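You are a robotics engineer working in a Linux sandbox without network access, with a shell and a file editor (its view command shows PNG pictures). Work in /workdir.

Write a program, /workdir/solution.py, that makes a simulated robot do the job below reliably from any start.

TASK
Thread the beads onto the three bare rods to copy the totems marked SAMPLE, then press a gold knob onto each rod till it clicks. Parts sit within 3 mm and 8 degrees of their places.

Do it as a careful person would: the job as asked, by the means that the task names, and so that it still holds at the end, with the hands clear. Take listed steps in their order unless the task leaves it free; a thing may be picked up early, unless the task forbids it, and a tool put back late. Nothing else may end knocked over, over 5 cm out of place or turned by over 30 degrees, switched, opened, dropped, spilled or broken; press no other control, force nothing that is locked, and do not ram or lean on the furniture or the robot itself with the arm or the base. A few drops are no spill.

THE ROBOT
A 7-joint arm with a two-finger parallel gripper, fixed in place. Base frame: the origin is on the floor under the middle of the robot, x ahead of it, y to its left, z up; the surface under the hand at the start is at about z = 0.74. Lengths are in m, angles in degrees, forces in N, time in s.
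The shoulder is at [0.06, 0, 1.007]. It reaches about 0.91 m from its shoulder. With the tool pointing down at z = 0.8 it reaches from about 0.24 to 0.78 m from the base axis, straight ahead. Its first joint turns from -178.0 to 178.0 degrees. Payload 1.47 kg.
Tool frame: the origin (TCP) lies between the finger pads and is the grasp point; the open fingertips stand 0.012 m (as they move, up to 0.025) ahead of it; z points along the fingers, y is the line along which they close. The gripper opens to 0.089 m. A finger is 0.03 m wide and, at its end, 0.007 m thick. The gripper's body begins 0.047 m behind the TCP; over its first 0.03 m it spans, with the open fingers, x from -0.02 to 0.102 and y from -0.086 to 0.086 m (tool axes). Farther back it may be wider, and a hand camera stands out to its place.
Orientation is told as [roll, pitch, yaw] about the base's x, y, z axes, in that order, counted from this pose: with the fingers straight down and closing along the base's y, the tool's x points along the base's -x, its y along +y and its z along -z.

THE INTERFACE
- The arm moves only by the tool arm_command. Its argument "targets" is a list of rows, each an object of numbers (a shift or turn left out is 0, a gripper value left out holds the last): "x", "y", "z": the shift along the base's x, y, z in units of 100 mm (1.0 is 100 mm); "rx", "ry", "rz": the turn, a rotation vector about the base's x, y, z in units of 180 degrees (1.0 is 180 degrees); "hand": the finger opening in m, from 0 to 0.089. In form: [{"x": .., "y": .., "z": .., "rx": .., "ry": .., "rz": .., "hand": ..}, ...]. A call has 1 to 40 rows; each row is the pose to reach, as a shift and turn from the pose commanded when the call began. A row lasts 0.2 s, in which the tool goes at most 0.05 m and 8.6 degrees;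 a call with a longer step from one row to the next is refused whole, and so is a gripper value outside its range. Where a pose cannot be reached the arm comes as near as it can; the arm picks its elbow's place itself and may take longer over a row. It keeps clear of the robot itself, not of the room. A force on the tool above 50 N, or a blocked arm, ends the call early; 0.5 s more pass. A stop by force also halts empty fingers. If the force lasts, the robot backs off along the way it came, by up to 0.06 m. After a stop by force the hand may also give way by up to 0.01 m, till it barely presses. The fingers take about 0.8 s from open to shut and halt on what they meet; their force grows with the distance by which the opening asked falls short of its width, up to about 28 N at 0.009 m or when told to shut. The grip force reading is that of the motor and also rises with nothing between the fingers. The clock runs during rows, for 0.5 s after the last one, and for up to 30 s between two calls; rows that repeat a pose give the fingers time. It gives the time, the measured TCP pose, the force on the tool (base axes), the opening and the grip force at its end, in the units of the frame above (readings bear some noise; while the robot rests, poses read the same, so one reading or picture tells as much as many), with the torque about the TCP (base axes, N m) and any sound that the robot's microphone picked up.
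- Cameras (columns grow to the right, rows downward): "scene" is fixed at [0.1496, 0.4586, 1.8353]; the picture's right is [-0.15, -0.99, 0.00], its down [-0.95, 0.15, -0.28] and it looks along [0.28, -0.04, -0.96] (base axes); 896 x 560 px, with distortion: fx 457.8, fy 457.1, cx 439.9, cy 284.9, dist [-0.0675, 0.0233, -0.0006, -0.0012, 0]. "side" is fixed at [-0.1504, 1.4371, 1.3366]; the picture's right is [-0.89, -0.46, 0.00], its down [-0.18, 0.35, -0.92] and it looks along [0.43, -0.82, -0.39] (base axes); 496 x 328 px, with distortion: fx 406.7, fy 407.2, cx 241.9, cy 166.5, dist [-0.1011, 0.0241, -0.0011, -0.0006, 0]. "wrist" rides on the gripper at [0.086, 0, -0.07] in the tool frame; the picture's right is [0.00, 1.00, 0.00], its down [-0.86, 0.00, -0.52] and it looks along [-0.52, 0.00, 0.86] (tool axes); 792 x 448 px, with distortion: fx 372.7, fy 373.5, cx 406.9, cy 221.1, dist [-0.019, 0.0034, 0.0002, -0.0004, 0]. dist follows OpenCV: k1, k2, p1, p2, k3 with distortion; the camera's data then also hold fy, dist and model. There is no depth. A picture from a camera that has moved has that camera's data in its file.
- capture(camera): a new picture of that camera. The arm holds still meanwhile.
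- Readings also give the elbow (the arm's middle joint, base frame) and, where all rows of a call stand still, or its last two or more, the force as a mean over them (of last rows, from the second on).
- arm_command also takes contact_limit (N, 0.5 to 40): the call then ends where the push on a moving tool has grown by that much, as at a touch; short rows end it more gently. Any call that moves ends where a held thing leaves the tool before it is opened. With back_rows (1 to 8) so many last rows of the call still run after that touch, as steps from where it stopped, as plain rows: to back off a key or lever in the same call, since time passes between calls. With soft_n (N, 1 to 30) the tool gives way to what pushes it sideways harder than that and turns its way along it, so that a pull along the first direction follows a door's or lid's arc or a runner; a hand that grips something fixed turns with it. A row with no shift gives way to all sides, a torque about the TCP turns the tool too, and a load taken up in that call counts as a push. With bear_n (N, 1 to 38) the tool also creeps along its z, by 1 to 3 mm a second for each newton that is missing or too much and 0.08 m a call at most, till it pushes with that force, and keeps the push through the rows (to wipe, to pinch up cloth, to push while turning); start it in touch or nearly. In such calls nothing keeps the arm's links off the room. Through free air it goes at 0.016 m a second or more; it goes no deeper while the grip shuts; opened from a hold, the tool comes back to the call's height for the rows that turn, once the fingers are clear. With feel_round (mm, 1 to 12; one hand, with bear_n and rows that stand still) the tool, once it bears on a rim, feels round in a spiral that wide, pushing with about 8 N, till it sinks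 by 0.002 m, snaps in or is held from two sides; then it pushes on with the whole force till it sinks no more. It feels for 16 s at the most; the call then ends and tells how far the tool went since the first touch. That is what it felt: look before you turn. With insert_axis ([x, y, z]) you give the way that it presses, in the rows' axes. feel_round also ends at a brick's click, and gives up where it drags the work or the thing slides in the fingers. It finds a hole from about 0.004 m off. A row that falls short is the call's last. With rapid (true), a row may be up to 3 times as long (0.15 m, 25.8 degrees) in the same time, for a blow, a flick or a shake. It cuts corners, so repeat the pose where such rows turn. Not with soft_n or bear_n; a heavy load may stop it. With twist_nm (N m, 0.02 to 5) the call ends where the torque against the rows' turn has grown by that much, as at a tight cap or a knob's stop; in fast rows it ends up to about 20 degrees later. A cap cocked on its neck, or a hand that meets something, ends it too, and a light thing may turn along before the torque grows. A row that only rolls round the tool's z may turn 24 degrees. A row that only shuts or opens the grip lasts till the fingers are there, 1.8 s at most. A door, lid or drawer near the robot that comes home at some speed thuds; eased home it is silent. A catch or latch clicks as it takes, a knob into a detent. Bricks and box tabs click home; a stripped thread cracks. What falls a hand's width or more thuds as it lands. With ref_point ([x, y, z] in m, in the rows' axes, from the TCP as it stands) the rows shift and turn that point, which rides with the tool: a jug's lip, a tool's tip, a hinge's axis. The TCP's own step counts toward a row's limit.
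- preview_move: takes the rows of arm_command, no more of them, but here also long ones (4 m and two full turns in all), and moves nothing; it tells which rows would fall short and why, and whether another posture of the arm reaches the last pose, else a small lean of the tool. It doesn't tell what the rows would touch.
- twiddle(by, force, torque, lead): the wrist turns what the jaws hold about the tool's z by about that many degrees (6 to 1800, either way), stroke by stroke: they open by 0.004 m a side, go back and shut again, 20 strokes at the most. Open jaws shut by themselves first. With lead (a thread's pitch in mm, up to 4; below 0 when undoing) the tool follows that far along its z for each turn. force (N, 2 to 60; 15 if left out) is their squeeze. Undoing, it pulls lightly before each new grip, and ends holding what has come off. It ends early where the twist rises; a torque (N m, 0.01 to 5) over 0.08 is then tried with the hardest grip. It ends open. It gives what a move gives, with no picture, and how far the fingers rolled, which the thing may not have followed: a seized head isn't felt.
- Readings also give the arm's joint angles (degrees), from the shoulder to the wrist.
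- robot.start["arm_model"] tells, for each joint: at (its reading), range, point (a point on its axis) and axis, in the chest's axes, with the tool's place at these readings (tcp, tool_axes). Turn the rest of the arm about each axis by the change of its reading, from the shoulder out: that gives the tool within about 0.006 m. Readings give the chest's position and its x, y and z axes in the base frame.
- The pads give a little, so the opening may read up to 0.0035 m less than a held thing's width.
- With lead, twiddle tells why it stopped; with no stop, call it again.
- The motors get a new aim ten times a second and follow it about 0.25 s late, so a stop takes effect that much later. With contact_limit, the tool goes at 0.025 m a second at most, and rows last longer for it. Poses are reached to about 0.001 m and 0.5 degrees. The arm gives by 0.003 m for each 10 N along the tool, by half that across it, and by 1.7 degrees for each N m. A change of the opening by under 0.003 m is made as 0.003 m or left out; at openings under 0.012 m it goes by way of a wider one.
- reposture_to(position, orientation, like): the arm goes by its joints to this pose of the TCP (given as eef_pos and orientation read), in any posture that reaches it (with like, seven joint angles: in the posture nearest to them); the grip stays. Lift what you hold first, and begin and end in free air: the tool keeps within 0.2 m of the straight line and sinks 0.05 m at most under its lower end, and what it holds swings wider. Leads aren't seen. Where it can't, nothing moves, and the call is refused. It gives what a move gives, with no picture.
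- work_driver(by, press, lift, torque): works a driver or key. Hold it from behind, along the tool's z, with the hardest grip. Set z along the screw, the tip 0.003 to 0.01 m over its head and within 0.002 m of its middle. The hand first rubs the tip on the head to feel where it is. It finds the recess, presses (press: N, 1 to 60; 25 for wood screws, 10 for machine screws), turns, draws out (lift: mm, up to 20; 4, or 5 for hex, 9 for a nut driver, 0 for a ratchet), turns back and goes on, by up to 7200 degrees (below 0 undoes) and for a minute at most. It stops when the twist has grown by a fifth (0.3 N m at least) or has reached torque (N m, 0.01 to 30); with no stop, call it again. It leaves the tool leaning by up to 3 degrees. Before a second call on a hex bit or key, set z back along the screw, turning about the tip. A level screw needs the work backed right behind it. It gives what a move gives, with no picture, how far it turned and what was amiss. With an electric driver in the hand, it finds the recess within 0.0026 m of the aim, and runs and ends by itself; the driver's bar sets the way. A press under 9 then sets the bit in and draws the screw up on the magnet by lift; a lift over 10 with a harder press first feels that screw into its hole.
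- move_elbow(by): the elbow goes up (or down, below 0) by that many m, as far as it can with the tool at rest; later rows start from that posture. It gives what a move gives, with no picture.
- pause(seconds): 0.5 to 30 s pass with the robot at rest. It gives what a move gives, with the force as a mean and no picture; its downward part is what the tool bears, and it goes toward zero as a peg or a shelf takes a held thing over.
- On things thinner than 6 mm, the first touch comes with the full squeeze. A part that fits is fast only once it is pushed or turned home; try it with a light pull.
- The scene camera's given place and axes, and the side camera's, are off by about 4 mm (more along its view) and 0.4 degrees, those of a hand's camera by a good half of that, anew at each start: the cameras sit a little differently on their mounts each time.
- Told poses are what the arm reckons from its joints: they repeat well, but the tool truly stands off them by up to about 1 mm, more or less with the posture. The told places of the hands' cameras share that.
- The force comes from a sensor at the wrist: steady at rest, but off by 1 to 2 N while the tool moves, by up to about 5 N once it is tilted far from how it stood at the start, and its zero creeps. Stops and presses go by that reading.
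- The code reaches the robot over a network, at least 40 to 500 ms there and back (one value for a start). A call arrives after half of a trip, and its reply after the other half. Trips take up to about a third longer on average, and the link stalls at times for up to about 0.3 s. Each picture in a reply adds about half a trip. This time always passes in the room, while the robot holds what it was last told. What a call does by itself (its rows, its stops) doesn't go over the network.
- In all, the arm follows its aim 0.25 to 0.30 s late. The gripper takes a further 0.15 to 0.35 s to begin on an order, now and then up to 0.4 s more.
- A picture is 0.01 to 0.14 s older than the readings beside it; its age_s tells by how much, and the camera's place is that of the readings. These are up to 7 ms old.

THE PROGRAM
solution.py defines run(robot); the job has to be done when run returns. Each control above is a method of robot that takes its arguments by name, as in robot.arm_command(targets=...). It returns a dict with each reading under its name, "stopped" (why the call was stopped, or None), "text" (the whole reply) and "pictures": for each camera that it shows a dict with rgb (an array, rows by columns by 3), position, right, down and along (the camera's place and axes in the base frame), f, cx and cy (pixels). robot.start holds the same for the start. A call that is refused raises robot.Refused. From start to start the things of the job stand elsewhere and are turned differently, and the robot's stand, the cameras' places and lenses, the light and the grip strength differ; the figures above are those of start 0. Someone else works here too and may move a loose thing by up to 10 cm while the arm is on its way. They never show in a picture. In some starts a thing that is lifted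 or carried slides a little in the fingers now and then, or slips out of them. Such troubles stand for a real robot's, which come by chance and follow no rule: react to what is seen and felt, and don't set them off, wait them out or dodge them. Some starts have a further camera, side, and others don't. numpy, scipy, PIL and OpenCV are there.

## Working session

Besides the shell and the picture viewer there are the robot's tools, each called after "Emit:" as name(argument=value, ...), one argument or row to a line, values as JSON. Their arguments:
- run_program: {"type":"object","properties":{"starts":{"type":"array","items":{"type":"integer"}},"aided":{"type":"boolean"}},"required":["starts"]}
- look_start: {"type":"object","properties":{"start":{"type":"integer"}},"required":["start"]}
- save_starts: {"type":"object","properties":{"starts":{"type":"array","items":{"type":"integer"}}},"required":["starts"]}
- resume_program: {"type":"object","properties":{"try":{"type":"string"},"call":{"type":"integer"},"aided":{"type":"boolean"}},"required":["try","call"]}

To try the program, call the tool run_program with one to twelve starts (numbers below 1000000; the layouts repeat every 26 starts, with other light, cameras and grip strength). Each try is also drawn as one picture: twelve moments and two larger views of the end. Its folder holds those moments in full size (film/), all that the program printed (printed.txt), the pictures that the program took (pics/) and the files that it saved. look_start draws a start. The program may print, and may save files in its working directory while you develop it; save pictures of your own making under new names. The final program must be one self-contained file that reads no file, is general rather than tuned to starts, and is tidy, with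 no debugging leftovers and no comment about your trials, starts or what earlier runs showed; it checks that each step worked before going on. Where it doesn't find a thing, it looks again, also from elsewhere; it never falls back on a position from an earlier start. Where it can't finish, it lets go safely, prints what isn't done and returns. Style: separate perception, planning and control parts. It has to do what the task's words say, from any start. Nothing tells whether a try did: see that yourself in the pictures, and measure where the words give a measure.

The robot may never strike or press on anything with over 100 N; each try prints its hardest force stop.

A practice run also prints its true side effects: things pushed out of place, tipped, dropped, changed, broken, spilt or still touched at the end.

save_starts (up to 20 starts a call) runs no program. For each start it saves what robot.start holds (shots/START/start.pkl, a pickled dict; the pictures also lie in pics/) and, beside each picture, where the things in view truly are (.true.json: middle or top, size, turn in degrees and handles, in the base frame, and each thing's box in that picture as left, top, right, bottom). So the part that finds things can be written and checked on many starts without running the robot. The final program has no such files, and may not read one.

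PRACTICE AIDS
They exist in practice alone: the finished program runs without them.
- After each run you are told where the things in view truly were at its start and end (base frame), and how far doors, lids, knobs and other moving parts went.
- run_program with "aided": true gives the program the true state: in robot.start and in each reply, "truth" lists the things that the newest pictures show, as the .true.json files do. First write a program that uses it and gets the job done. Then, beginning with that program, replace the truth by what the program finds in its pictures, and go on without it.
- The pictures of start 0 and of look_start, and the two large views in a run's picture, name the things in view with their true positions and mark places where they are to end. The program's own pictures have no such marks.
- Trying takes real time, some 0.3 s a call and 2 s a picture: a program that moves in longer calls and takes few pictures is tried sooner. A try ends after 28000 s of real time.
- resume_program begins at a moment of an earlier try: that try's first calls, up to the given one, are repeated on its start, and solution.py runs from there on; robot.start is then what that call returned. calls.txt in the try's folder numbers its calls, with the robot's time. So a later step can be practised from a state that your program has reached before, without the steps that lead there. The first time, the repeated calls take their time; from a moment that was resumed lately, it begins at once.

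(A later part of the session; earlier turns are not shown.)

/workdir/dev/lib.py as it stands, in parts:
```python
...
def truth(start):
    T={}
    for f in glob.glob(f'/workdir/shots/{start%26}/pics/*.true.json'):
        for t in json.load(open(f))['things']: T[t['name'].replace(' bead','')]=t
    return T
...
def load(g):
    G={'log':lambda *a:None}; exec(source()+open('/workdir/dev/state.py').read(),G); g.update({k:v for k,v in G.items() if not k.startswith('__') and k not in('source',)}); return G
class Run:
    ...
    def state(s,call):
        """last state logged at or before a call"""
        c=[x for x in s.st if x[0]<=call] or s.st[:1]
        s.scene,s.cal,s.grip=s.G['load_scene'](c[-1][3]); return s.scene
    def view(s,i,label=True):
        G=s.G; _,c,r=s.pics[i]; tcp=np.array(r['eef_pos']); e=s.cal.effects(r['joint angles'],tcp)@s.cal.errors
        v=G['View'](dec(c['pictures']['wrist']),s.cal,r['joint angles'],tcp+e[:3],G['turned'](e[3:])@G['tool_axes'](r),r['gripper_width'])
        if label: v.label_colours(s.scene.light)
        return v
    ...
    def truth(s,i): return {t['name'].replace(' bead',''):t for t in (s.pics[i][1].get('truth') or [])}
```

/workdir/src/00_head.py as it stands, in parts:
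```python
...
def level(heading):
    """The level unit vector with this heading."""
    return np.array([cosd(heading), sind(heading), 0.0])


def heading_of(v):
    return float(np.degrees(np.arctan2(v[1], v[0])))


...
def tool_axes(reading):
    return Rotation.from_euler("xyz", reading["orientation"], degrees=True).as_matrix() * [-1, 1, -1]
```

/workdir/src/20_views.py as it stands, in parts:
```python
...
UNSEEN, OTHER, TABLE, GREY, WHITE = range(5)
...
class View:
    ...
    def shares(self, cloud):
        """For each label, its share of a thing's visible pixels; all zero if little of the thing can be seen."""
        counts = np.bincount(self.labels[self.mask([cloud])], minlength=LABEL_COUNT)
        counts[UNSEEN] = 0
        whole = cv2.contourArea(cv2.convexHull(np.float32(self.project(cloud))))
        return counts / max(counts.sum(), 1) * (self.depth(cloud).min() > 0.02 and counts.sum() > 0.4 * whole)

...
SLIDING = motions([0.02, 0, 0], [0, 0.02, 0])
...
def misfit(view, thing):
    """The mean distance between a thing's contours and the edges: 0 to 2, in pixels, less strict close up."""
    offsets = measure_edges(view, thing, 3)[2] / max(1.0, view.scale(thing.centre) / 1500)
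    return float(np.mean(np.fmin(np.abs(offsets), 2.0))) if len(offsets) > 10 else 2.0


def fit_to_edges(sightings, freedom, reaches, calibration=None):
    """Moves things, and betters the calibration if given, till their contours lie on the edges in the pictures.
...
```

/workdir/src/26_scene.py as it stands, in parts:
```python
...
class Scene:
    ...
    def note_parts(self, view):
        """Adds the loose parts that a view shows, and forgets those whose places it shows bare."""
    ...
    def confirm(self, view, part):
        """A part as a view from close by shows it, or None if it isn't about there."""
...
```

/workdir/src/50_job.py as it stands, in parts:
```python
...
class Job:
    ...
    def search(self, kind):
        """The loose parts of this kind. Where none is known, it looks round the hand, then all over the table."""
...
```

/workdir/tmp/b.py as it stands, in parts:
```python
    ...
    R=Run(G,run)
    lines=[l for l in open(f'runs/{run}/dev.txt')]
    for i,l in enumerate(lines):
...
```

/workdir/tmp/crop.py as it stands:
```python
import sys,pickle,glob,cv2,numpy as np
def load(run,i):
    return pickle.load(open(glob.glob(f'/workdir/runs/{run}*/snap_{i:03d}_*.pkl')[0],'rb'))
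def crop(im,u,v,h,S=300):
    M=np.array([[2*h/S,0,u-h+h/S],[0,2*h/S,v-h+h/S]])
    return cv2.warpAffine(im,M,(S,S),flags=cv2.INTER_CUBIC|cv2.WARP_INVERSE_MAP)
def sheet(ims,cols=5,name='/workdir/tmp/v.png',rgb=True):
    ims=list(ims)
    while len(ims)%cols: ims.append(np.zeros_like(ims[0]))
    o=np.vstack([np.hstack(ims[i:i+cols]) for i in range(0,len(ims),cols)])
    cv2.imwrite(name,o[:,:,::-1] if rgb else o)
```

View /workdir/tmp/v.png

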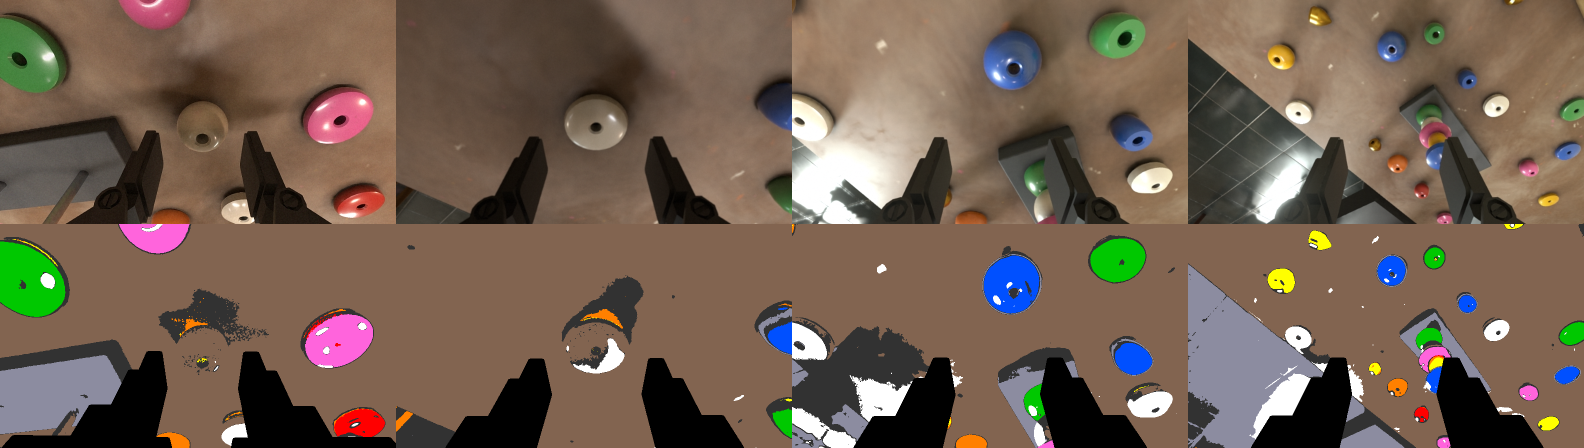

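```bash
cd /workdir; cat > tmp/t.py <<'E'
import sys,re; sys.path.insert(0,'dev')
from lib import *
G=load(globals()); out=[]
for f in sorted(glob.glob('runs/025*'))[int(sys.argv[1])::2]:
    run=f.split('/')[1]; R=Run(G,run); lines=[l.split() for l in open(f+'/dev.txt')]
    for l,nx in zip(lines,lines[1:]):
        if len(l)>3 and l[3]=='pick':
            p0=int(l[1][1:]); nx=[x for x in lines[lines.index(l)+1:] if x[3] in('gripped','TROUBLE')][0]
            if int(nx[1][1:])!=p0+3: continue
            name=l[4]+' '+l[5]
            if l[4] not in('white','gold') and nx[3]=='gripped' and int(l[0][1:])%5: continue
            s0=R.state(int(l[0][1:])); pos=np.array(re.search(r'\[(.*)\]',' '.join(l))[1].split(),float)
            part=min(s0.parts,key=lambda q:np.linalg.norm(q.centre-pos)); R.state(int(nx[0][1:])); v2=R.view(p0+2); R.scene=s0
            s0.note_parts(v2); part=s0.confirm(v2,part) or part
            v=R.view(p0+3); new=copy.copy(part); fit_to_edges([(v,new)],{new:SLIDING/4},(8,4,2,2))
            t=R.truth(p0+3).get(name); off=np.linalg.norm((np.array(t['centre'])-part.centre)[:2])*1000 if t else -1
            gone=copy.copy(part); gone.centre=part.centre+level(R.view(p0+3,False).tool_axes[1,0]*0+heading_of(v.tool_axes[:,0]))*0.05
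            g2=copy.copy(gone); fit_to_edges([(v,g2)],{g2:SLIDING/4},(8,4,2,2))
            out.append((name,round(v.shares(part.cloud)[TABLE],2),round(misfit(v,part),2),round(misfit(v,new),2),round(off),round(v.shares(gone.cloud)[TABLE],2),round(misfit(v,g2),2),run[9:],p0+3))
pickle.dump(out,open(f'tmp/o{sys.argv[1]}.pkl','wb'))
E
(python3 tmp/t.py 0 & python3 tmp/t.py 1; wait); python3 - <<'E'
import pickle,numpy as np
o=pickle.load(open('/workdir/tmp/o0.pkl','rb'))+pickle.load(open('/workdir/tmp/o1.pkl','rb')); print(len(o))
o=[tuple(float(x) if isinstance(x,np.floating) else x for x in r) for r in o]
print(*sorted(o,key=lambda r:-r[3])[:22],sep='\n')
print('bare:',sorted(r[6] for r in o if r[5]>0.5)[:15], np.percentile([r[5] for r in o],[5,25,50]))
E
```

```text
141
('green barrel', 1.0, 2.0, 1.96, 64, 0.94, 2.0, '127', 88)
('white disc', 0.93, 2.0, 1.93, 68, 1.0, 1.98, '144', 59)
('yellow disc', 0.99, 1.91, 1.83, 58, 1.0, 1.97, '124', 58)
('gold knob', 0.0, 0.54, 0.45, -1, 1.0, 1.84, '122', 111)
('gold knob', 0.0, 0.43, 0.41, -1, 0.7, 1.93, '123', 129)
('red ball', 0.03, 0.37, 0.36, 1, 0.74, 1.71, '124', 67)
('white ball', 0.72, 0.36, 0.35, 1, 0.99, 1.89, '144', 32)
('gold knob', 0.04, 0.49, 0.34, -1, 1.0, 2.0, '135', 83)
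('green barrel', 0.0, 0.36, 0.34, 0, 0.69, 1.99, '123', 79)
('white diamond', 0.88, 0.36, 0.34, 2, 0.88, 1.89, '129', 120)
('red ball', 0.03, 0.34, 0.32, 1, 1.0, 1.8, '122', 51)
('gold knob', 0.03, 0.51, 0.32, -1, 1.0, 2.0, '135', 89)
('green bell', 0.0, 0.33, 0.32, 1, 0.96, 1.88, '129', 13)
('white diamond', 0.82, 0.41, 0.32, 2, 0.76, 1.92, '129', 117)
('white diamond', 0.85, 0.36, 0.32, 1, 0.94, 1.89, '129', 123)
('white ball', 0.74, 0.38, 0.32, 1, 0.92, 1.91, '144', 29)
('gold knob', 0.01, 0.43, 0.31, -1, 0.98, 1.88, '124', 134)
('white diamond', 0.8, 0.36, 0.31, 2, 0.56, 1.92, '129', 114)
('white diamond', 0.78, 0.35, 0.31, 2, 0.82, 1.88, '129', 126)
('white ball', 0.72, 0.35, 0.31, 1, 0.96, 1.91, '144', 35)
('gold knob', 0.01, 0.31, 0.3, -1, 1.0, 1.77, '122', 101)
('white ball', 0.75, 0.37, 0.3, 1, 0.94, 1.86, '144', 26)
bare: [1.46, 1.47, 1.49, 1.54, 1.55, 1.56, 1.59, 1.59, 1.6, 1.6, 1.61, 1.62, 1.62, 1.63, 1.66] [0.61 0.9  0.97]
```

```bash
cd /workdir; wc -l src/*.py; cat src/00_head.py src/10_things.py src/20_views.py
```

```text
  152 src/00_head.py
  203 src/10_things.py
  236 src/20_views.py
  174 src/22_finding.py
  104 src/24_sample.py
  154 src/26_scene.py
  149 src/30_planning.py
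  217 src/32_grasps.py
  134 src/40_control.py
  405 src/50_job.py
 1928 total
"""Copies the sample totems: threads the beads onto the rods and presses the knobs on.

Lengths are in m, angles in degrees and places in the robot's base frame, unless noted.
"""
import copy
from collections import Counter
from contextlib import suppress
from dataclasses import dataclass, field, replace
from functools import partial

import cv2
import numpy as np
from scipy.linalg import block_diag
from scipy.ndimage import gaussian_filter1d
from scipy.spatial.distance import cdist
from scipy.spatial.transform import Rotation

# ======================================================================================
# Geometry
# ======================================================================================

UP = np.array([0.0, 0.0, 1.0])
TABLE_Z = 0.74
SHOULDER = np.array([0.06, 0.0, 1.007])
FULL_OPENING = 0.089
CAMERA_SEAT = np.array([0.086, 0.0, -0.07])  # in the tool frame


class Trouble(Exception):
    """A step did not work out."""


class BadGrip(Trouble):
    """The held part has to be grasped anew."""


class Hopeless(Trouble):
    """Trying again won't help."""


def unit(v):
    return v / np.linalg.norm(v, axis=-1, keepdims=True)


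def wrap(angle):
    return (angle + 180.0) % 360.0 - 180.0


def sind(angle):
    return np.sin(np.radians(angle))


def cosd(angle):
    return np.cos(np.radians(angle))


def level(heading):
    """The level unit vector with this heading."""
    return np.array([cosd(heading), sind(heading), 0.0])


def heading_of(v):
    return float(np.degrees(np.arctan2(v[1], v[0])))


def angle_between(a, b):
    return float(np.degrees(np.arccos(np.clip(unit(a) @ unit(b), -1.0, 1.0))))


def azimuth(p):
    return heading_of(p - SHOULDER)


def radius(p):
    return float(np.hypot(*(p - SHOULDER)[:2]))


def around_shoulder(r, heading, z):
    return np.r_[(SHOULDER + r * level(heading))[:2], z]


def at_height(p, z):
    return np.array([p[0], p[1], z])


def turned(rotation_vector):
    return cv2.Rodrigues(np.asarray(rotation_vector, float))[0]


def rotation_between(axes, other_axes):
    return Rotation.from_matrix(other_axes @ axes.T).as_rotvec()


def box_corners(low, high):
    return np.array([[x, y, z] for x in (low[0], high[0]) for y in (low[1], high[1])
                     for z in (low[2], high[2])])


@dataclass(frozen=True, eq=False)
class Pose:
    """A pose of the tool.

    The camera side of the hand heads `turn` degrees to the left of straight outward.
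    A positive `tilt` raises the camera and points the fingers that way; `roll` leans
    the hand about its heading.
    """
    p: np.ndarray
    turn: float = 0.0
    tilt: float = 0.0
    roll: float = 0.0

    @classmethod
    def headed(cls, p, heading, tilt=0.0, roll=0.0):
        return cls(p, wrap(heading - azimuth(p)), tilt, roll)

    @classmethod
    def from_axes(cls, p, axes, near_turn):
        heading, tilt, roll = Rotation.from_matrix(axes * [1, -1, -1]).as_euler("ZXY", degrees=True)[[0, 2, 1]]
        return cls(p, near_turn + wrap(heading - azimuth(p) - near_turn), -tilt, roll)

    @property
    def heading(self):
        return azimuth(self.p) + self.turn

    @property
    def axes(self):
        return (turned(UP * np.radians(self.heading)) @ turned([np.radians(self.roll), 0, 0])
                @ turned([0, -np.radians(self.tilt), 0])) * [1, -1, -1]

    def moved_to(self, p):
        """The same orientation at another place."""
        return replace(self, p=p, turn=self.turn + wrap(azimuth(self.p) - azimuth(p)))

    def shifted(self, by):
        return self.moved_to(self.p + by)

    def blend(self, other, share):
        """A pose on the way to another, swinging round the shoulder."""
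        a, b = (np.array([radius(q.p), azimuth(q.p), q.p[2], q.turn, q.tilt, q.roll]) for q in (self, other))
        mix = a + (b - a) * share
        return Pose(around_shoulder(*mix[:3]), *mix[3:])

    def span(self, other):
        """The length and the angle of the way to another pose."""
        arc = np.radians(azimuth(other.p) - azimuth(self.p)) * max(radius(self.p), radius(other.p))
        length = np.linalg.norm([radius(other.p) - radius(self.p), arc, other.p[2] - self.p[2]])
        angle = np.hypot(other.heading - self.heading, other.tilt - self.tilt) + abs(other.roll - self.roll)
        return length, angle


def tool_axes(reading):
    return Rotation.from_euler("xyz", reading["orientation"], degrees=True).as_matrix() * [-1, 1, -1]


# ======================================================================================
# The shapes of the things and of the hand
# ======================================================================================

TABLE_HALF = np.array([0.6, 0.35])
ROD_RADIUS, ROD_SPACING, ROD_SPARE = 0.004, 0.085, 0.014
PLATE_HALF = np.array([0.125, 0.04])
PLATE_TOP, PLATE_BEVEL = TABLE_Z + 0.02, 0.001
SAMPLE_TOP = TABLE_Z + 0.11
SAMPLE_HALF = np.array([0.135, 0.05])
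BORE_RADIUS, BORE_CHAMFER = 0.0045, 0.0012
KNOB_DROOP, SOCKET_DEPTH = 9.0, 0.0113  # the rod's way into a knob before the catch
GLOSS_INSET = 0.5  # pixels by which the outline of a glossy, round thing seems to lie inside the true one


def circle(r, z, count=48):
    angles = np.linspace(0, 2 * np.pi, count, endpoint=False)
    return np.c_[r * np.cos(angles), r * np.sin(angles), np.full(count, z)]


class Shape:
    """A turned shape: its profile (radius, height), the height of its waist and half its band's width, in mm."""

    def __init__(self, name, waist, profile, band=0.0):
        self.name, self.waist, self.band = name, waist / 1000, band / 1000
        self.profile = np.array(profile) / 1000
        self.radius, self.height = self.profile.max(axis=0)
        self.reversible = abs(2 * self.waist - self.height) < 1e-4
        self.cloud = np.concatenate([circle(r, z) for r, z in self.profile])


DISC = Shape("disc", 6, [(12, 0), (24.7, 1.8), (26, 4.8), (26, 7.2), (24.7, 10.2), (12, 12)], band=4.2)
BALL = Shape("ball", 16, [(np.sqrt(19.5 ** 2 - (z - 16) ** 2), z) for z in (0, 2, 5, 8.5, 12, 16, 20, 23.5, 27, 30, 32)])
BARREL = Shape("barrel", 14, [(12.3, 0), (14.4, 7), (15, 14), (14.4, 21), (12.3, 28)])
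DIAMOND = Shape("diamond", 12, [(9.5, 0), (22.5, 7.7), (22.5, 16.3), (9.5, 24)], band=4.3)
BELL = Shape("bell", 5, [(23.3, 0), (24, 3), (24, 6.5), (22.6, 10), (20.7, 14), (18, 18), (14, 21), (10, 24)])
KNOB = Shape("knob", 12, [(9.1, 0), (12.1, 3), (12.45, 12), (11.9, 17), (10.3, 20), (8.3, 23), (6.2, 26), (3.3, 29), (1, 31.4)])
BEAD_SHAPES = (DISC, BALL, BARREL, DIAMOND, BELL)
GOLD_KNOB = ("gold", KNOB)


def height_of(stack):
    return sum(shape.height for _, shape in stack)


def name_of(kind):
    return f"{kind[0]} {kind[1].name}"


@dataclass(eq=False)
class Part:
    """A bead or a knob: the middle of its waist, and its axis from foot to head."""
    colour: str
    shape: Shape
    centre: np.ndarray
    axis: np.ndarray = field(default_factory=UP.copy)

    @property
    def kind(self):
        return self.colour, self.shape

    @property
    def foot(self):
        return self.centre - self.axis * self.shape.waist

    @property
    def upright(self):
        return self.axis[2] > 0.985

    def held_by(self, tcp, axes):
        """This part in the frame of a tool."""
        return replace(self, centre=(self.centre - tcp) @ axes, axis=self.axis @ axes)

    def carried_to(self, tcp, axes):
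        """This part, given in the tool frame, in the base frame."""
        return replace(self, centre=axes @ self.centre + tcp, axis=axes @ self.axis)

    def place(self, points):
        """Points of the shape's own frame in the base frame."""
        side = unit(np.cross(self.axis, UP if abs(self.axis[2]) < 0.9 else [1.0, 0.0, 0.0]))
        return points @ np.array([side, np.cross(self.axis, side), self.axis]) + self.foot

    @property
    def cloud(self):
        return self.place(self.shape.cloud)

    def nudge(self, shift, turn):
        self.centre, self.axis = self.centre + shift, turned(turn) @ self.axis

    def contours(self, view, reach):
        """The outline, the crease where the band meets the near face, and in a fine search the bore's mouth."""
        shape, cloud = self.shape, self.cloud
        facing = unit(view.position - self.centre) @ self.axis
        points, pixels, normals = view.outline(cloud)
        if shape.band and abs(facing) > 0.3 and view.depth(self.centre) > 0.15:  # close up, the crease is too soft
            face = view.outline(cloud[np.sign(facing) * (shape.cloud[:, 2] - shape.waist) > 0.99 * shape.band])
            apart = np.linalg.norm(pixels[:, None] - face[1], axis=2).min(axis=1) > reach + 1.5
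            found = [(*face, 0.0), (points[apart], pixels[apart], normals[apart], GLOSS_INSET)]
        else:
            found = [(points, pixels, normals, GLOSS_INSET)]
        if reach <= 4 and view.scale(self.centre) > 600 and abs(facing) > 0.45 and shape is not KNOB:
            depth = shape.height - BORE_CHAMFER if facing > 0 else BORE_CHAMFER
            found.append((*view.outline(self.place(circle(BORE_RADIUS, depth)), step=1.5), 0.0))
        return found


@dataclass(eq=False)
class Plate:
    """A plate with three rods in a row: the middle of its top face, the row's heading, and what each rod carries."""
    centre: np.ndarray
    heading: float
    stacks: list = field(default_factory=lambda: [[], [], []])  # (colour, shape) from the bottom up
    rod_lengths: tuple = (0.0, 0.0, 0.0)  # zero while unknown

    def rod(self, index):
        return self.centre + (index - 1) * ROD_SPACING * level(self.heading)

    def tip(self, index):
        return self.rod(index) + UP * self.rod_lengths[index]

    def free_length(self, index):
        return self.rod_lengths[index] - height_of(self.stacks[index])

    def parts(self, index):
        stack = self.stacks[index]
        return [Part(colour, shape, self.rod(index) + UP * (height_of(stack[:i]) + shape.waist))
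                for i, (colour, shape) in enumerate(stack)]

    def topped(self, index, kind):
        """The same plate with one more part on a rod."""
        return replace(self, stacks=[stack + [kind] * (i == index) for i, stack in enumerate(self.stacks)])

    def next_part(self, index, kind):
        """A part of this kind as it would sit on top of a stack."""
        return self.topped(index, kind).parts(index)[-1]

    def place(self, points):
        return points @ np.array([level(self.heading), level(self.heading + 90), UP]) + self.centre

    @property
    def corners(self):
        return self.place(np.c_[np.array([[1, 1], [-1, 1], [-1, -1], [1, -1]]) * PLATE_HALF, np.full(4, -PLATE_BEVEL)])

    def nudge(self, shift, turn):
        self.centre, self.heading = self.centre + shift, self.heading + np.degrees(turn[2])

    def contours(self, view, reach):
        """The outlines of the beads and rods and the edges of the top face, as far as they aren't covered."""
        bodies = [(part.cloud, GLOSS_INSET) for index in range(3) for part in self.parts(index)]
        bodies += [(np.concatenate([circle(ROD_RADIUS, -z, 16) for z in np.linspace(0.001, self.free_length(index), 9)])
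                    + self.tip(index), 0.0) for index in range(3) if self.free_length(index) > 0.005]
        bodies.sort(key=lambda body: -body[0][:, 2].mean())
        rim = np.concatenate([np.linspace(a, b, 12, endpoint=False) for a, b in zip(self.corners, np.roll(self.corners, -1, 0))])
        found, covered = [], np.zeros(view.size[::-1], np.uint8)
        for cloud, inset in bodies + [(rim, 0.0)]:
            points, pixels, normals = view.outline(cloud, step=4.0)
            bare = view.lookup(covered | view.near_paint if cloud is rim else covered, pixels) == 0
            found.append((points[bare], pixels[bare], normals[bare], inset))
            cv2.fillConvexPoly(covered, np.int32(pixels + 3 * normals), 1)
        return found


@dataclass(eq=False)
class Table:
    """The table top: its middle, and the heading of its long side, with the wall on the left of that."""
    centre: np.ndarray
    heading: float

    def margin(self, points):
        """How far points lie inside the edges."""
        along = np.abs((points - self.centre) @ level(self.heading))
        return np.minimum(TABLE_HALF[0] - along, TABLE_HALF[1] - np.abs(TABLE_HALF[1] - self.from_wall(points)))

    def from_wall(self, points):
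        return TABLE_HALF[1] - (points - self.centre) @ level(self.heading + 90)


def fingertip(opening):
    """How far the fingertips stand ahead of the TCP; they swing on links as they shut."""
    return np.sqrt(0.055 ** 2 - (opening / 2 - 0.0089) ** 2) - 0.03


def finger_boxes(opening):
    """Boxes (low corner, high corner) in the tool frame that hold the fingers."""
    tip, half = fingertip(opening), opening / 2
    left = [((-0.0152, half, tip - 0.04), (0.0152, half + 0.0075, tip)),
            ((-0.0152, half, tip - 0.04), (0.0152, half + 0.013, tip - 0.017)),
            ((-0.016, half - 0.002, tip - 0.06), (0.016, half + 0.022, tip - 0.04)),
            ((-0.018, 0.012, -0.06), (0.018, half + 0.042, tip - 0.055))]
    right = [((x0, -y1, z0), (x1, -y0, z1)) for (x0, y0, z0), (x1, y1, z1) in left]
    return np.array(left + right)


def hand_boxes(opening):
    """The same for the whole hand: fingers, palm, camera, body, plug and flange."""
    wide = max(0.06, opening / 2 + 0.042)
    return np.concatenate([finger_boxes(opening), [((-0.021, -wide, -0.077), (0.021, wide, -0.047)),
                                                   ((0.0, -0.022, -0.1), (0.108, 0.022, -0.047)),
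                                                   ((-0.04, -0.062, -0.16), (0.04, 0.062, -0.077)),
                                                   ((-0.056, -0.022, -0.118), (0.0, 0.022, -0.077)),
                                                   ((-0.05, -0.05, -0.3), (0.05, 0.05, -0.16))]])


# ======================================================================================
# Perception: pictures, colours and edges
# ======================================================================================

UNSEEN, OTHER, TABLE, GREY, WHITE = range(5)
PAINTS = {"red": (-6, 14, 0.58), "orange": (14, 32, 0.62), "yellow": (32, 62, 0.58), "green": (80, 165, 0.25),
          "blue": (-160, -110, 0.3), "pink": (-50, -6, 0.33)}  # least hue, most hue, least saturation
LABELS = {"white": WHITE} | {name: WHITE + 1 + i for i, name in enumerate(PAINTS)}
GOLDEN = [LABELS["yellow"], LABELS["orange"]]
LABEL_COUNT = WHITE + 1 + len(PAINTS)
TABLE_TINT = np.float32([1.0, 0.815, 0.65])  # the table's colour under a neutral light


class Calibration:
    """How far the seven joints and the camera's seat are off their told values, in units of what is likely."""
    JOINT_PLAY, SEAT_PLAY, AIM_PLAY = 0.0025, 0.003, 0.005  # rad, m, rad

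    def __init__(self, arm_model):
        self.model = arm_model
        self.errors, self.certainty = np.zeros(13), np.eye(13)

    def effects(self, joint_angles, point, camera_axes=np.zeros((3, 3))):
        """The shift of a point of the hand, and the turn, that each error causes."""
        points, axes = np.array(self.model["point"]), np.array(self.model["axis"])
        points += SHOULDER - points[0]
        for j, change in enumerate(np.radians(np.subtract(joint_angles, self.model["at"]))):
            turn = turned(axes[j] * change).T
            points[j:], axes[j:] = (points[j:] - points[j]) @ turn + points[j], axes[j:] @ turn
        seat = np.kron(np.diag([self.SEAT_PLAY, self.AIM_PLAY]), camera_axes)
        return np.r_[np.c_[np.cross(axes, point - points), axes] * self.JOINT_PLAY, seat].T


class View:
    """A picture of the wrist camera. Its place follows the calibration, also when that is bettered later."""

    def __init__(self, picture, calibration, joint_angles, tcp, axes, opening):
        self.rgb, self.calibration = picture["rgb"], calibration
        self.tcp, self.tool_axes = tcp, axes
        self.told_position = np.array(picture["position"], float)
        u, _, vt = np.linalg.svd(np.array([picture["right"], picture["down"], picture["along"]], float))
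        self.told_axes = u @ vt
        self.effects = calibration.effects(joint_angles, self.told_position, self.told_axes)
        self.focal = np.array([picture["f"], picture.get("fy", picture["f"])])
        self.middle = np.array([picture["cx"], picture["cy"]])
        self.distortion = np.array(picture.get("dist", np.zeros(5)), float)
        self.size = np.array(self.rgb.shape[1::-1])
        self.tones = cv2.cvtColor(self.rgb.astype(np.float32), cv2.COLOR_RGB2YCrCb) * np.float32([0.5, 1, 1])
        self.hidden = self.mask([box_corners(*box) @ axes.T + tcp for box in finger_boxes(opening)], grow=4)
        self.labels = self.near_paint = self.brightness = None

    @property
    def position(self):
        return self.told_position + self.effects[:3] @ self.calibration.errors

    @property
    def axes(self):
        return self.told_axes @ turned(self.effects[3:] @ self.calibration.errors).T

    def depth(self, points):
        return (points - self.position) @ self.axes[2]

    def scale(self, point):
        """Pixels per metre at a point."""
        return self.focal[0] / max(self.depth(point), 1e-3)

    def project(self, points):
        local = (points - self.position) @ self.axes.T
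        x, y = (np.clip(local[..., i] / np.maximum(local[..., 2], 1e-3), -3, 3) for i in (0, 1))
        k1, k2, p1, p2, k3 = self.distortion
        rr = np.minimum(x * x + y * y, 3.0)
        gain = 1 + rr * (k1 + rr * (k2 + rr * k3))
        bent = [x * gain + 2 * p1 * x * y + p2 * (rr + 2 * x * x), y * gain + 2 * p2 * x * y + p1 * (rr + 2 * y * y)]
        return np.stack(bent, axis=-1) * self.focal + self.middle

    def on_level(self, pixel, z):
        """Where the ray of a pixel meets a level plane."""
        plain = ((np.asarray(pixel, float) - self.middle) / self.focal).reshape(1, 1, 2)
        ray = np.r_[cv2.undistortPoints(plain, np.eye(3), self.distortion).ravel(), 1.0] @ self.axes
        return self.position + ray * (z - self.position[2]) / min(ray[2], -1e-3)

    def inside(self, pixels, border=0):
        return np.all((pixels >= border) & (pixels <= self.size - 1 - border), axis=-1)

    def lookup(self, image, pixels):
        """An image's values at these pixels, and zero outside."""
        at = np.clip(np.rint(pixels), 0, self.size - 1).astype(int)
        return image[at[..., 1], at[..., 0]] * self.inside(pixels)

    def labels_at(self, points):
        return self.lookup(self.labels, self.project(points))

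    def mask(self, clouds, grow=0):
        """The pixels covered by convex things."""
        image = np.zeros(self.size[::-1], np.uint8)
        for cloud in clouds:
            cv2.fillConvexPoly(image, cv2.convexHull(np.rint(self.project(cloud)).astype(np.int32)), 1)
        return grown(image, grow)

    def without(self, clouds):
        """The same view with these things blanked out."""
        rest, blank = copy.copy(self), self.mask(clouds, grow=3)
        rest.hidden, rest.labels = self.hidden | blank, np.where(blank, UNSEEN, self.labels)
        return rest

    def shares(self, cloud):
        """For each label, its share of a thing's visible pixels; all zero if little of the thing can be seen."""
        counts = np.bincount(self.labels[self.mask([cloud])], minlength=LABEL_COUNT)
        counts[UNSEEN] = 0
        whole = cv2.contourArea(cv2.convexHull(np.float32(self.project(cloud))))
        return counts / max(counts.sum(), 1) * (self.depth(cloud).min() > 0.02 and counts.sum() > 0.4 * whole)

    def showing(self, patch):
        """The same view with nothing in it but a patch of pixels, with its bays and holes filled."""
        plain, filled = copy.copy(self), np.zeros(patch.shape, np.float32)
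        if patch.any():
            cv2.fillConvexPoly(filled, cv2.convexHull(cv2.findNonZero(np.uint8(patch))), 30.0)
        plain.tones = cv2.GaussianBlur(filled, (0, 0), 1.0)[..., None].repeat(3, axis=2)
        return plain

    def outline(self, cloud, step=2.5):
        """Points along the outline of a convex thing, their pixels and the outward normals."""
        corners = self.project(cloud)
        order = cv2.convexHull(corners.astype(np.float32), returnPoints=False)[:, 0]
        order = np.r_[order, order[0]]
        sides = np.diff(corners[order], axis=0)
        lengths = np.maximum(np.linalg.norm(sides, axis=1), 1e-9)
        ends = np.cumsum(lengths)
        along = np.linspace(0, ends[-1], int(np.clip(ends[-1] / step, 20, 400)), endpoint=False)
        i = np.searchsorted(ends, along, side="right")
        share = ((along - ends[i]) / lengths[i] + 1)[:, None]
        points = cloud[order[i]] * (1 - share) + cloud[order[i + 1]] * share
        return points, self.project(points), sides[i, ::-1] * [1, -1] / lengths[i, None]

    def edge_offsets(self, pixels, normals, reach):
        """How far along each normal the likeliest edge lies; NaN where there is none."""
        offsets = np.arange(-reach - 2, reach + 2.01, 0.5)
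        profile = 0
        for aside in (-1, 0, 1):
            at = pixels[:, None] + aside * (normals[:, ::-1] * [1, -1])[:, None] + offsets[:, None] * normals[:, None]
            profile += cv2.remap(self.tones, at.astype(np.float32), None, cv2.INTER_CUBIC, borderMode=cv2.BORDER_REPLICATE)
        slope = np.linalg.norm(gaussian_filter1d(profile, 1.5, axis=1, order=1, mode="nearest"), axis=2) * 2 / 3
        inner = slope[:, 1:-1]
        peaks = (inner >= slope[:, :-2]) & (inner > slope[:, 2:]) & (np.abs(offsets[1:-1]) <= reach) & (inner > 1.2)
        merit = peaks * inner * np.exp(-0.5 * (offsets[1:-1] / reach) ** 2)
        best, rows = merit.argmax(axis=1) + 1, np.arange(len(pixels))
        before, peak, after = (slope[rows, best + k] for k in (-1, 0, 1))
        found = offsets[best] + 0.25 * (before - after) / np.minimum(before - 2 * peak + after, -1e-6)
        return np.where(merit.max(axis=1) > 0, found, np.nan)

    def label_colours(self, table_rgb):
        """Sorts the pixels by colour, with the table as the reference for the light."""
        balanced = cv2.GaussianBlur(self.rgb.astype(np.float32), (0, 0), 0.8) * np.float32(TABLE_TINT / table_rgb)
        hue, saturation, value = cv2.split(cv2.cvtColor(balanced, cv2.COLOR_RGB2HSV))
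        hue = wrap(hue)
        coarse = np.uint8(np.clip(cv2.resize(value, None, fx=0.125, fy=0.125, interpolation=cv2.INTER_AREA) * 100, 0, 255))
        surround = cv2.resize(cv2.medianBlur(coarse, 31), tuple(self.size)) / 100
        labels = np.full(value.shape, OTHER, np.uint8)
        labels[(np.abs(hue - 26) < 10) & (np.abs(saturation - 0.35) < 0.13) & (np.abs(value - 1) < 0.55)] = TABLE
        labels[(saturation < 0.18) & (value > 0.25) & (value < 1.1)] = GREY
        labels[(saturation < 0.3) & (value > 1.22 * np.maximum(surround, 0.9))] = WHITE
        for name, (low, high, least) in PAINTS.items():
            labels[(hue >= low) & (hue < high) & (saturation > least) & (value > 0.16)] = LABELS[name]
        labels[self.hidden] = UNSEEN
        self.labels, self.brightness = labels, value
        self.near_paint = grown(cv2.morphologyEx(np.uint8(labels >= WHITE), cv2.MORPH_OPEN, np.ones((3, 3))), 5)


def grown(image, by):
    return cv2.dilate(np.uint8(image), cv2.getStructuringElement(cv2.MORPH_ELLIPSE, (2 * by + 1,) * 2)) > 0


def motions(*columns):
    """The ways in which a fit may move a thing, each as a likely (shift, turn) or just a shift."""
    return np.array([np.r_[np.ravel(column), np.zeros(3)][:6] for column in columns]).T


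SLIDING = motions([0.02, 0, 0], [0, 0.02, 0])
SLIDING_AND_TURNING = motions([0.02, 0, 0], [0, 0.02, 0], [0, 0, 0, 0, 0, 0.5])


def measure_edges(view, thing, reach):
    """The visible contour points of a thing, their normals and the offsets of the edges from them."""
    found = []
    for points, pixels, normals, inset in thing.contours(view, reach):
        free = view.inside(pixels, border=3) & ~view.lookup(view.hidden, pixels)
        if free.any():
            offsets = view.edge_offsets(pixels[free] - inset * normals[free], normals[free], reach)
            found.append((points[free], normals[free], offsets))
    return [np.concatenate(part) for part in zip(*found)] if found else (np.zeros((0, 3)), np.zeros((0, 2)), np.zeros(0))


def misfit(view, thing):
    """The mean distance between a thing's contours and the edges: 0 to 2, in pixels, less strict close up."""
    offsets = measure_edges(view, thing, 3)[2] / max(1.0, view.scale(thing.centre) / 1500)
    return float(np.mean(np.fmin(np.abs(offsets), 2.0))) if len(offsets) > 10 else 2.0


def fit_to_edges(sightings, freedom, reaches, calibration=None):
    """Moves things, and betters the calibration if given, till their contours lie on the edges in the pictures.

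    `sightings` lists (view, thing), `freedom` maps each thing to its motions, and
    `reaches` tells for each round how many pixels away an edge is looked for.
    """
    slots, count = {}, 0
    for thing, ways in freedom.items():
        slots[thing], count = slice(count, count + ways.shape[1]), count + ways.shape[1]
    prior = block_diag(np.eye(count), calibration.certainty) if calibration else np.eye(count)
    moved = np.zeros(len(prior))
    for reach in reaches:
        slopes, gaps = [], []
        for view, thing in sightings:
            points, normals, offsets = measure_edges(view, thing, reach)
            points, normals, offsets = (values[~np.isnan(offsets)] for values in (points, normals, offsets))
            local = (points - view.position) @ view.axes.T
            pull = normals * view.focal / local[:, 2:]
            pull = np.c_[pull, -(pull * local[:, :2]).sum(axis=1) / local[:, 2]] @ view.axes
            slope = np.zeros((len(points), len(moved)))
            slope[:, slots[thing]] = np.c_[pull, np.cross(points - thing.centre, pull)] @ freedom[thing]
            if calibration:
                slope[:, count:] = -np.c_[pull, np.cross(points - view.position, pull)] @ view.effects
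            slopes.append(slope)
            gaps.append(offsets)
        slopes, gaps, step = np.concatenate(slopes), np.concatenate(gaps), np.zeros(len(moved))
        for tolerance in np.maximum(0.4, reach / np.array([1.5, 3.0, 5.0, 5.0])):
            weighted = slopes.T / (1 + ((gaps - slopes @ step) / tolerance) ** 2) / max(1.5, reach / 2) ** 2
            certainty = weighted @ slopes + prior
            step = np.linalg.solve(certainty, weighted @ gaps - prior @ moved)
        moved += step
        for thing, ways in freedom.items():
            thing.nudge(*np.split(ways @ step[slots[thing]], 2))
        if calibration:
            calibration.errors += step[count:]
    if calibration:
        calibration.certainty = np.linalg.inv(np.linalg.inv(certainty)[count:, count:])
```

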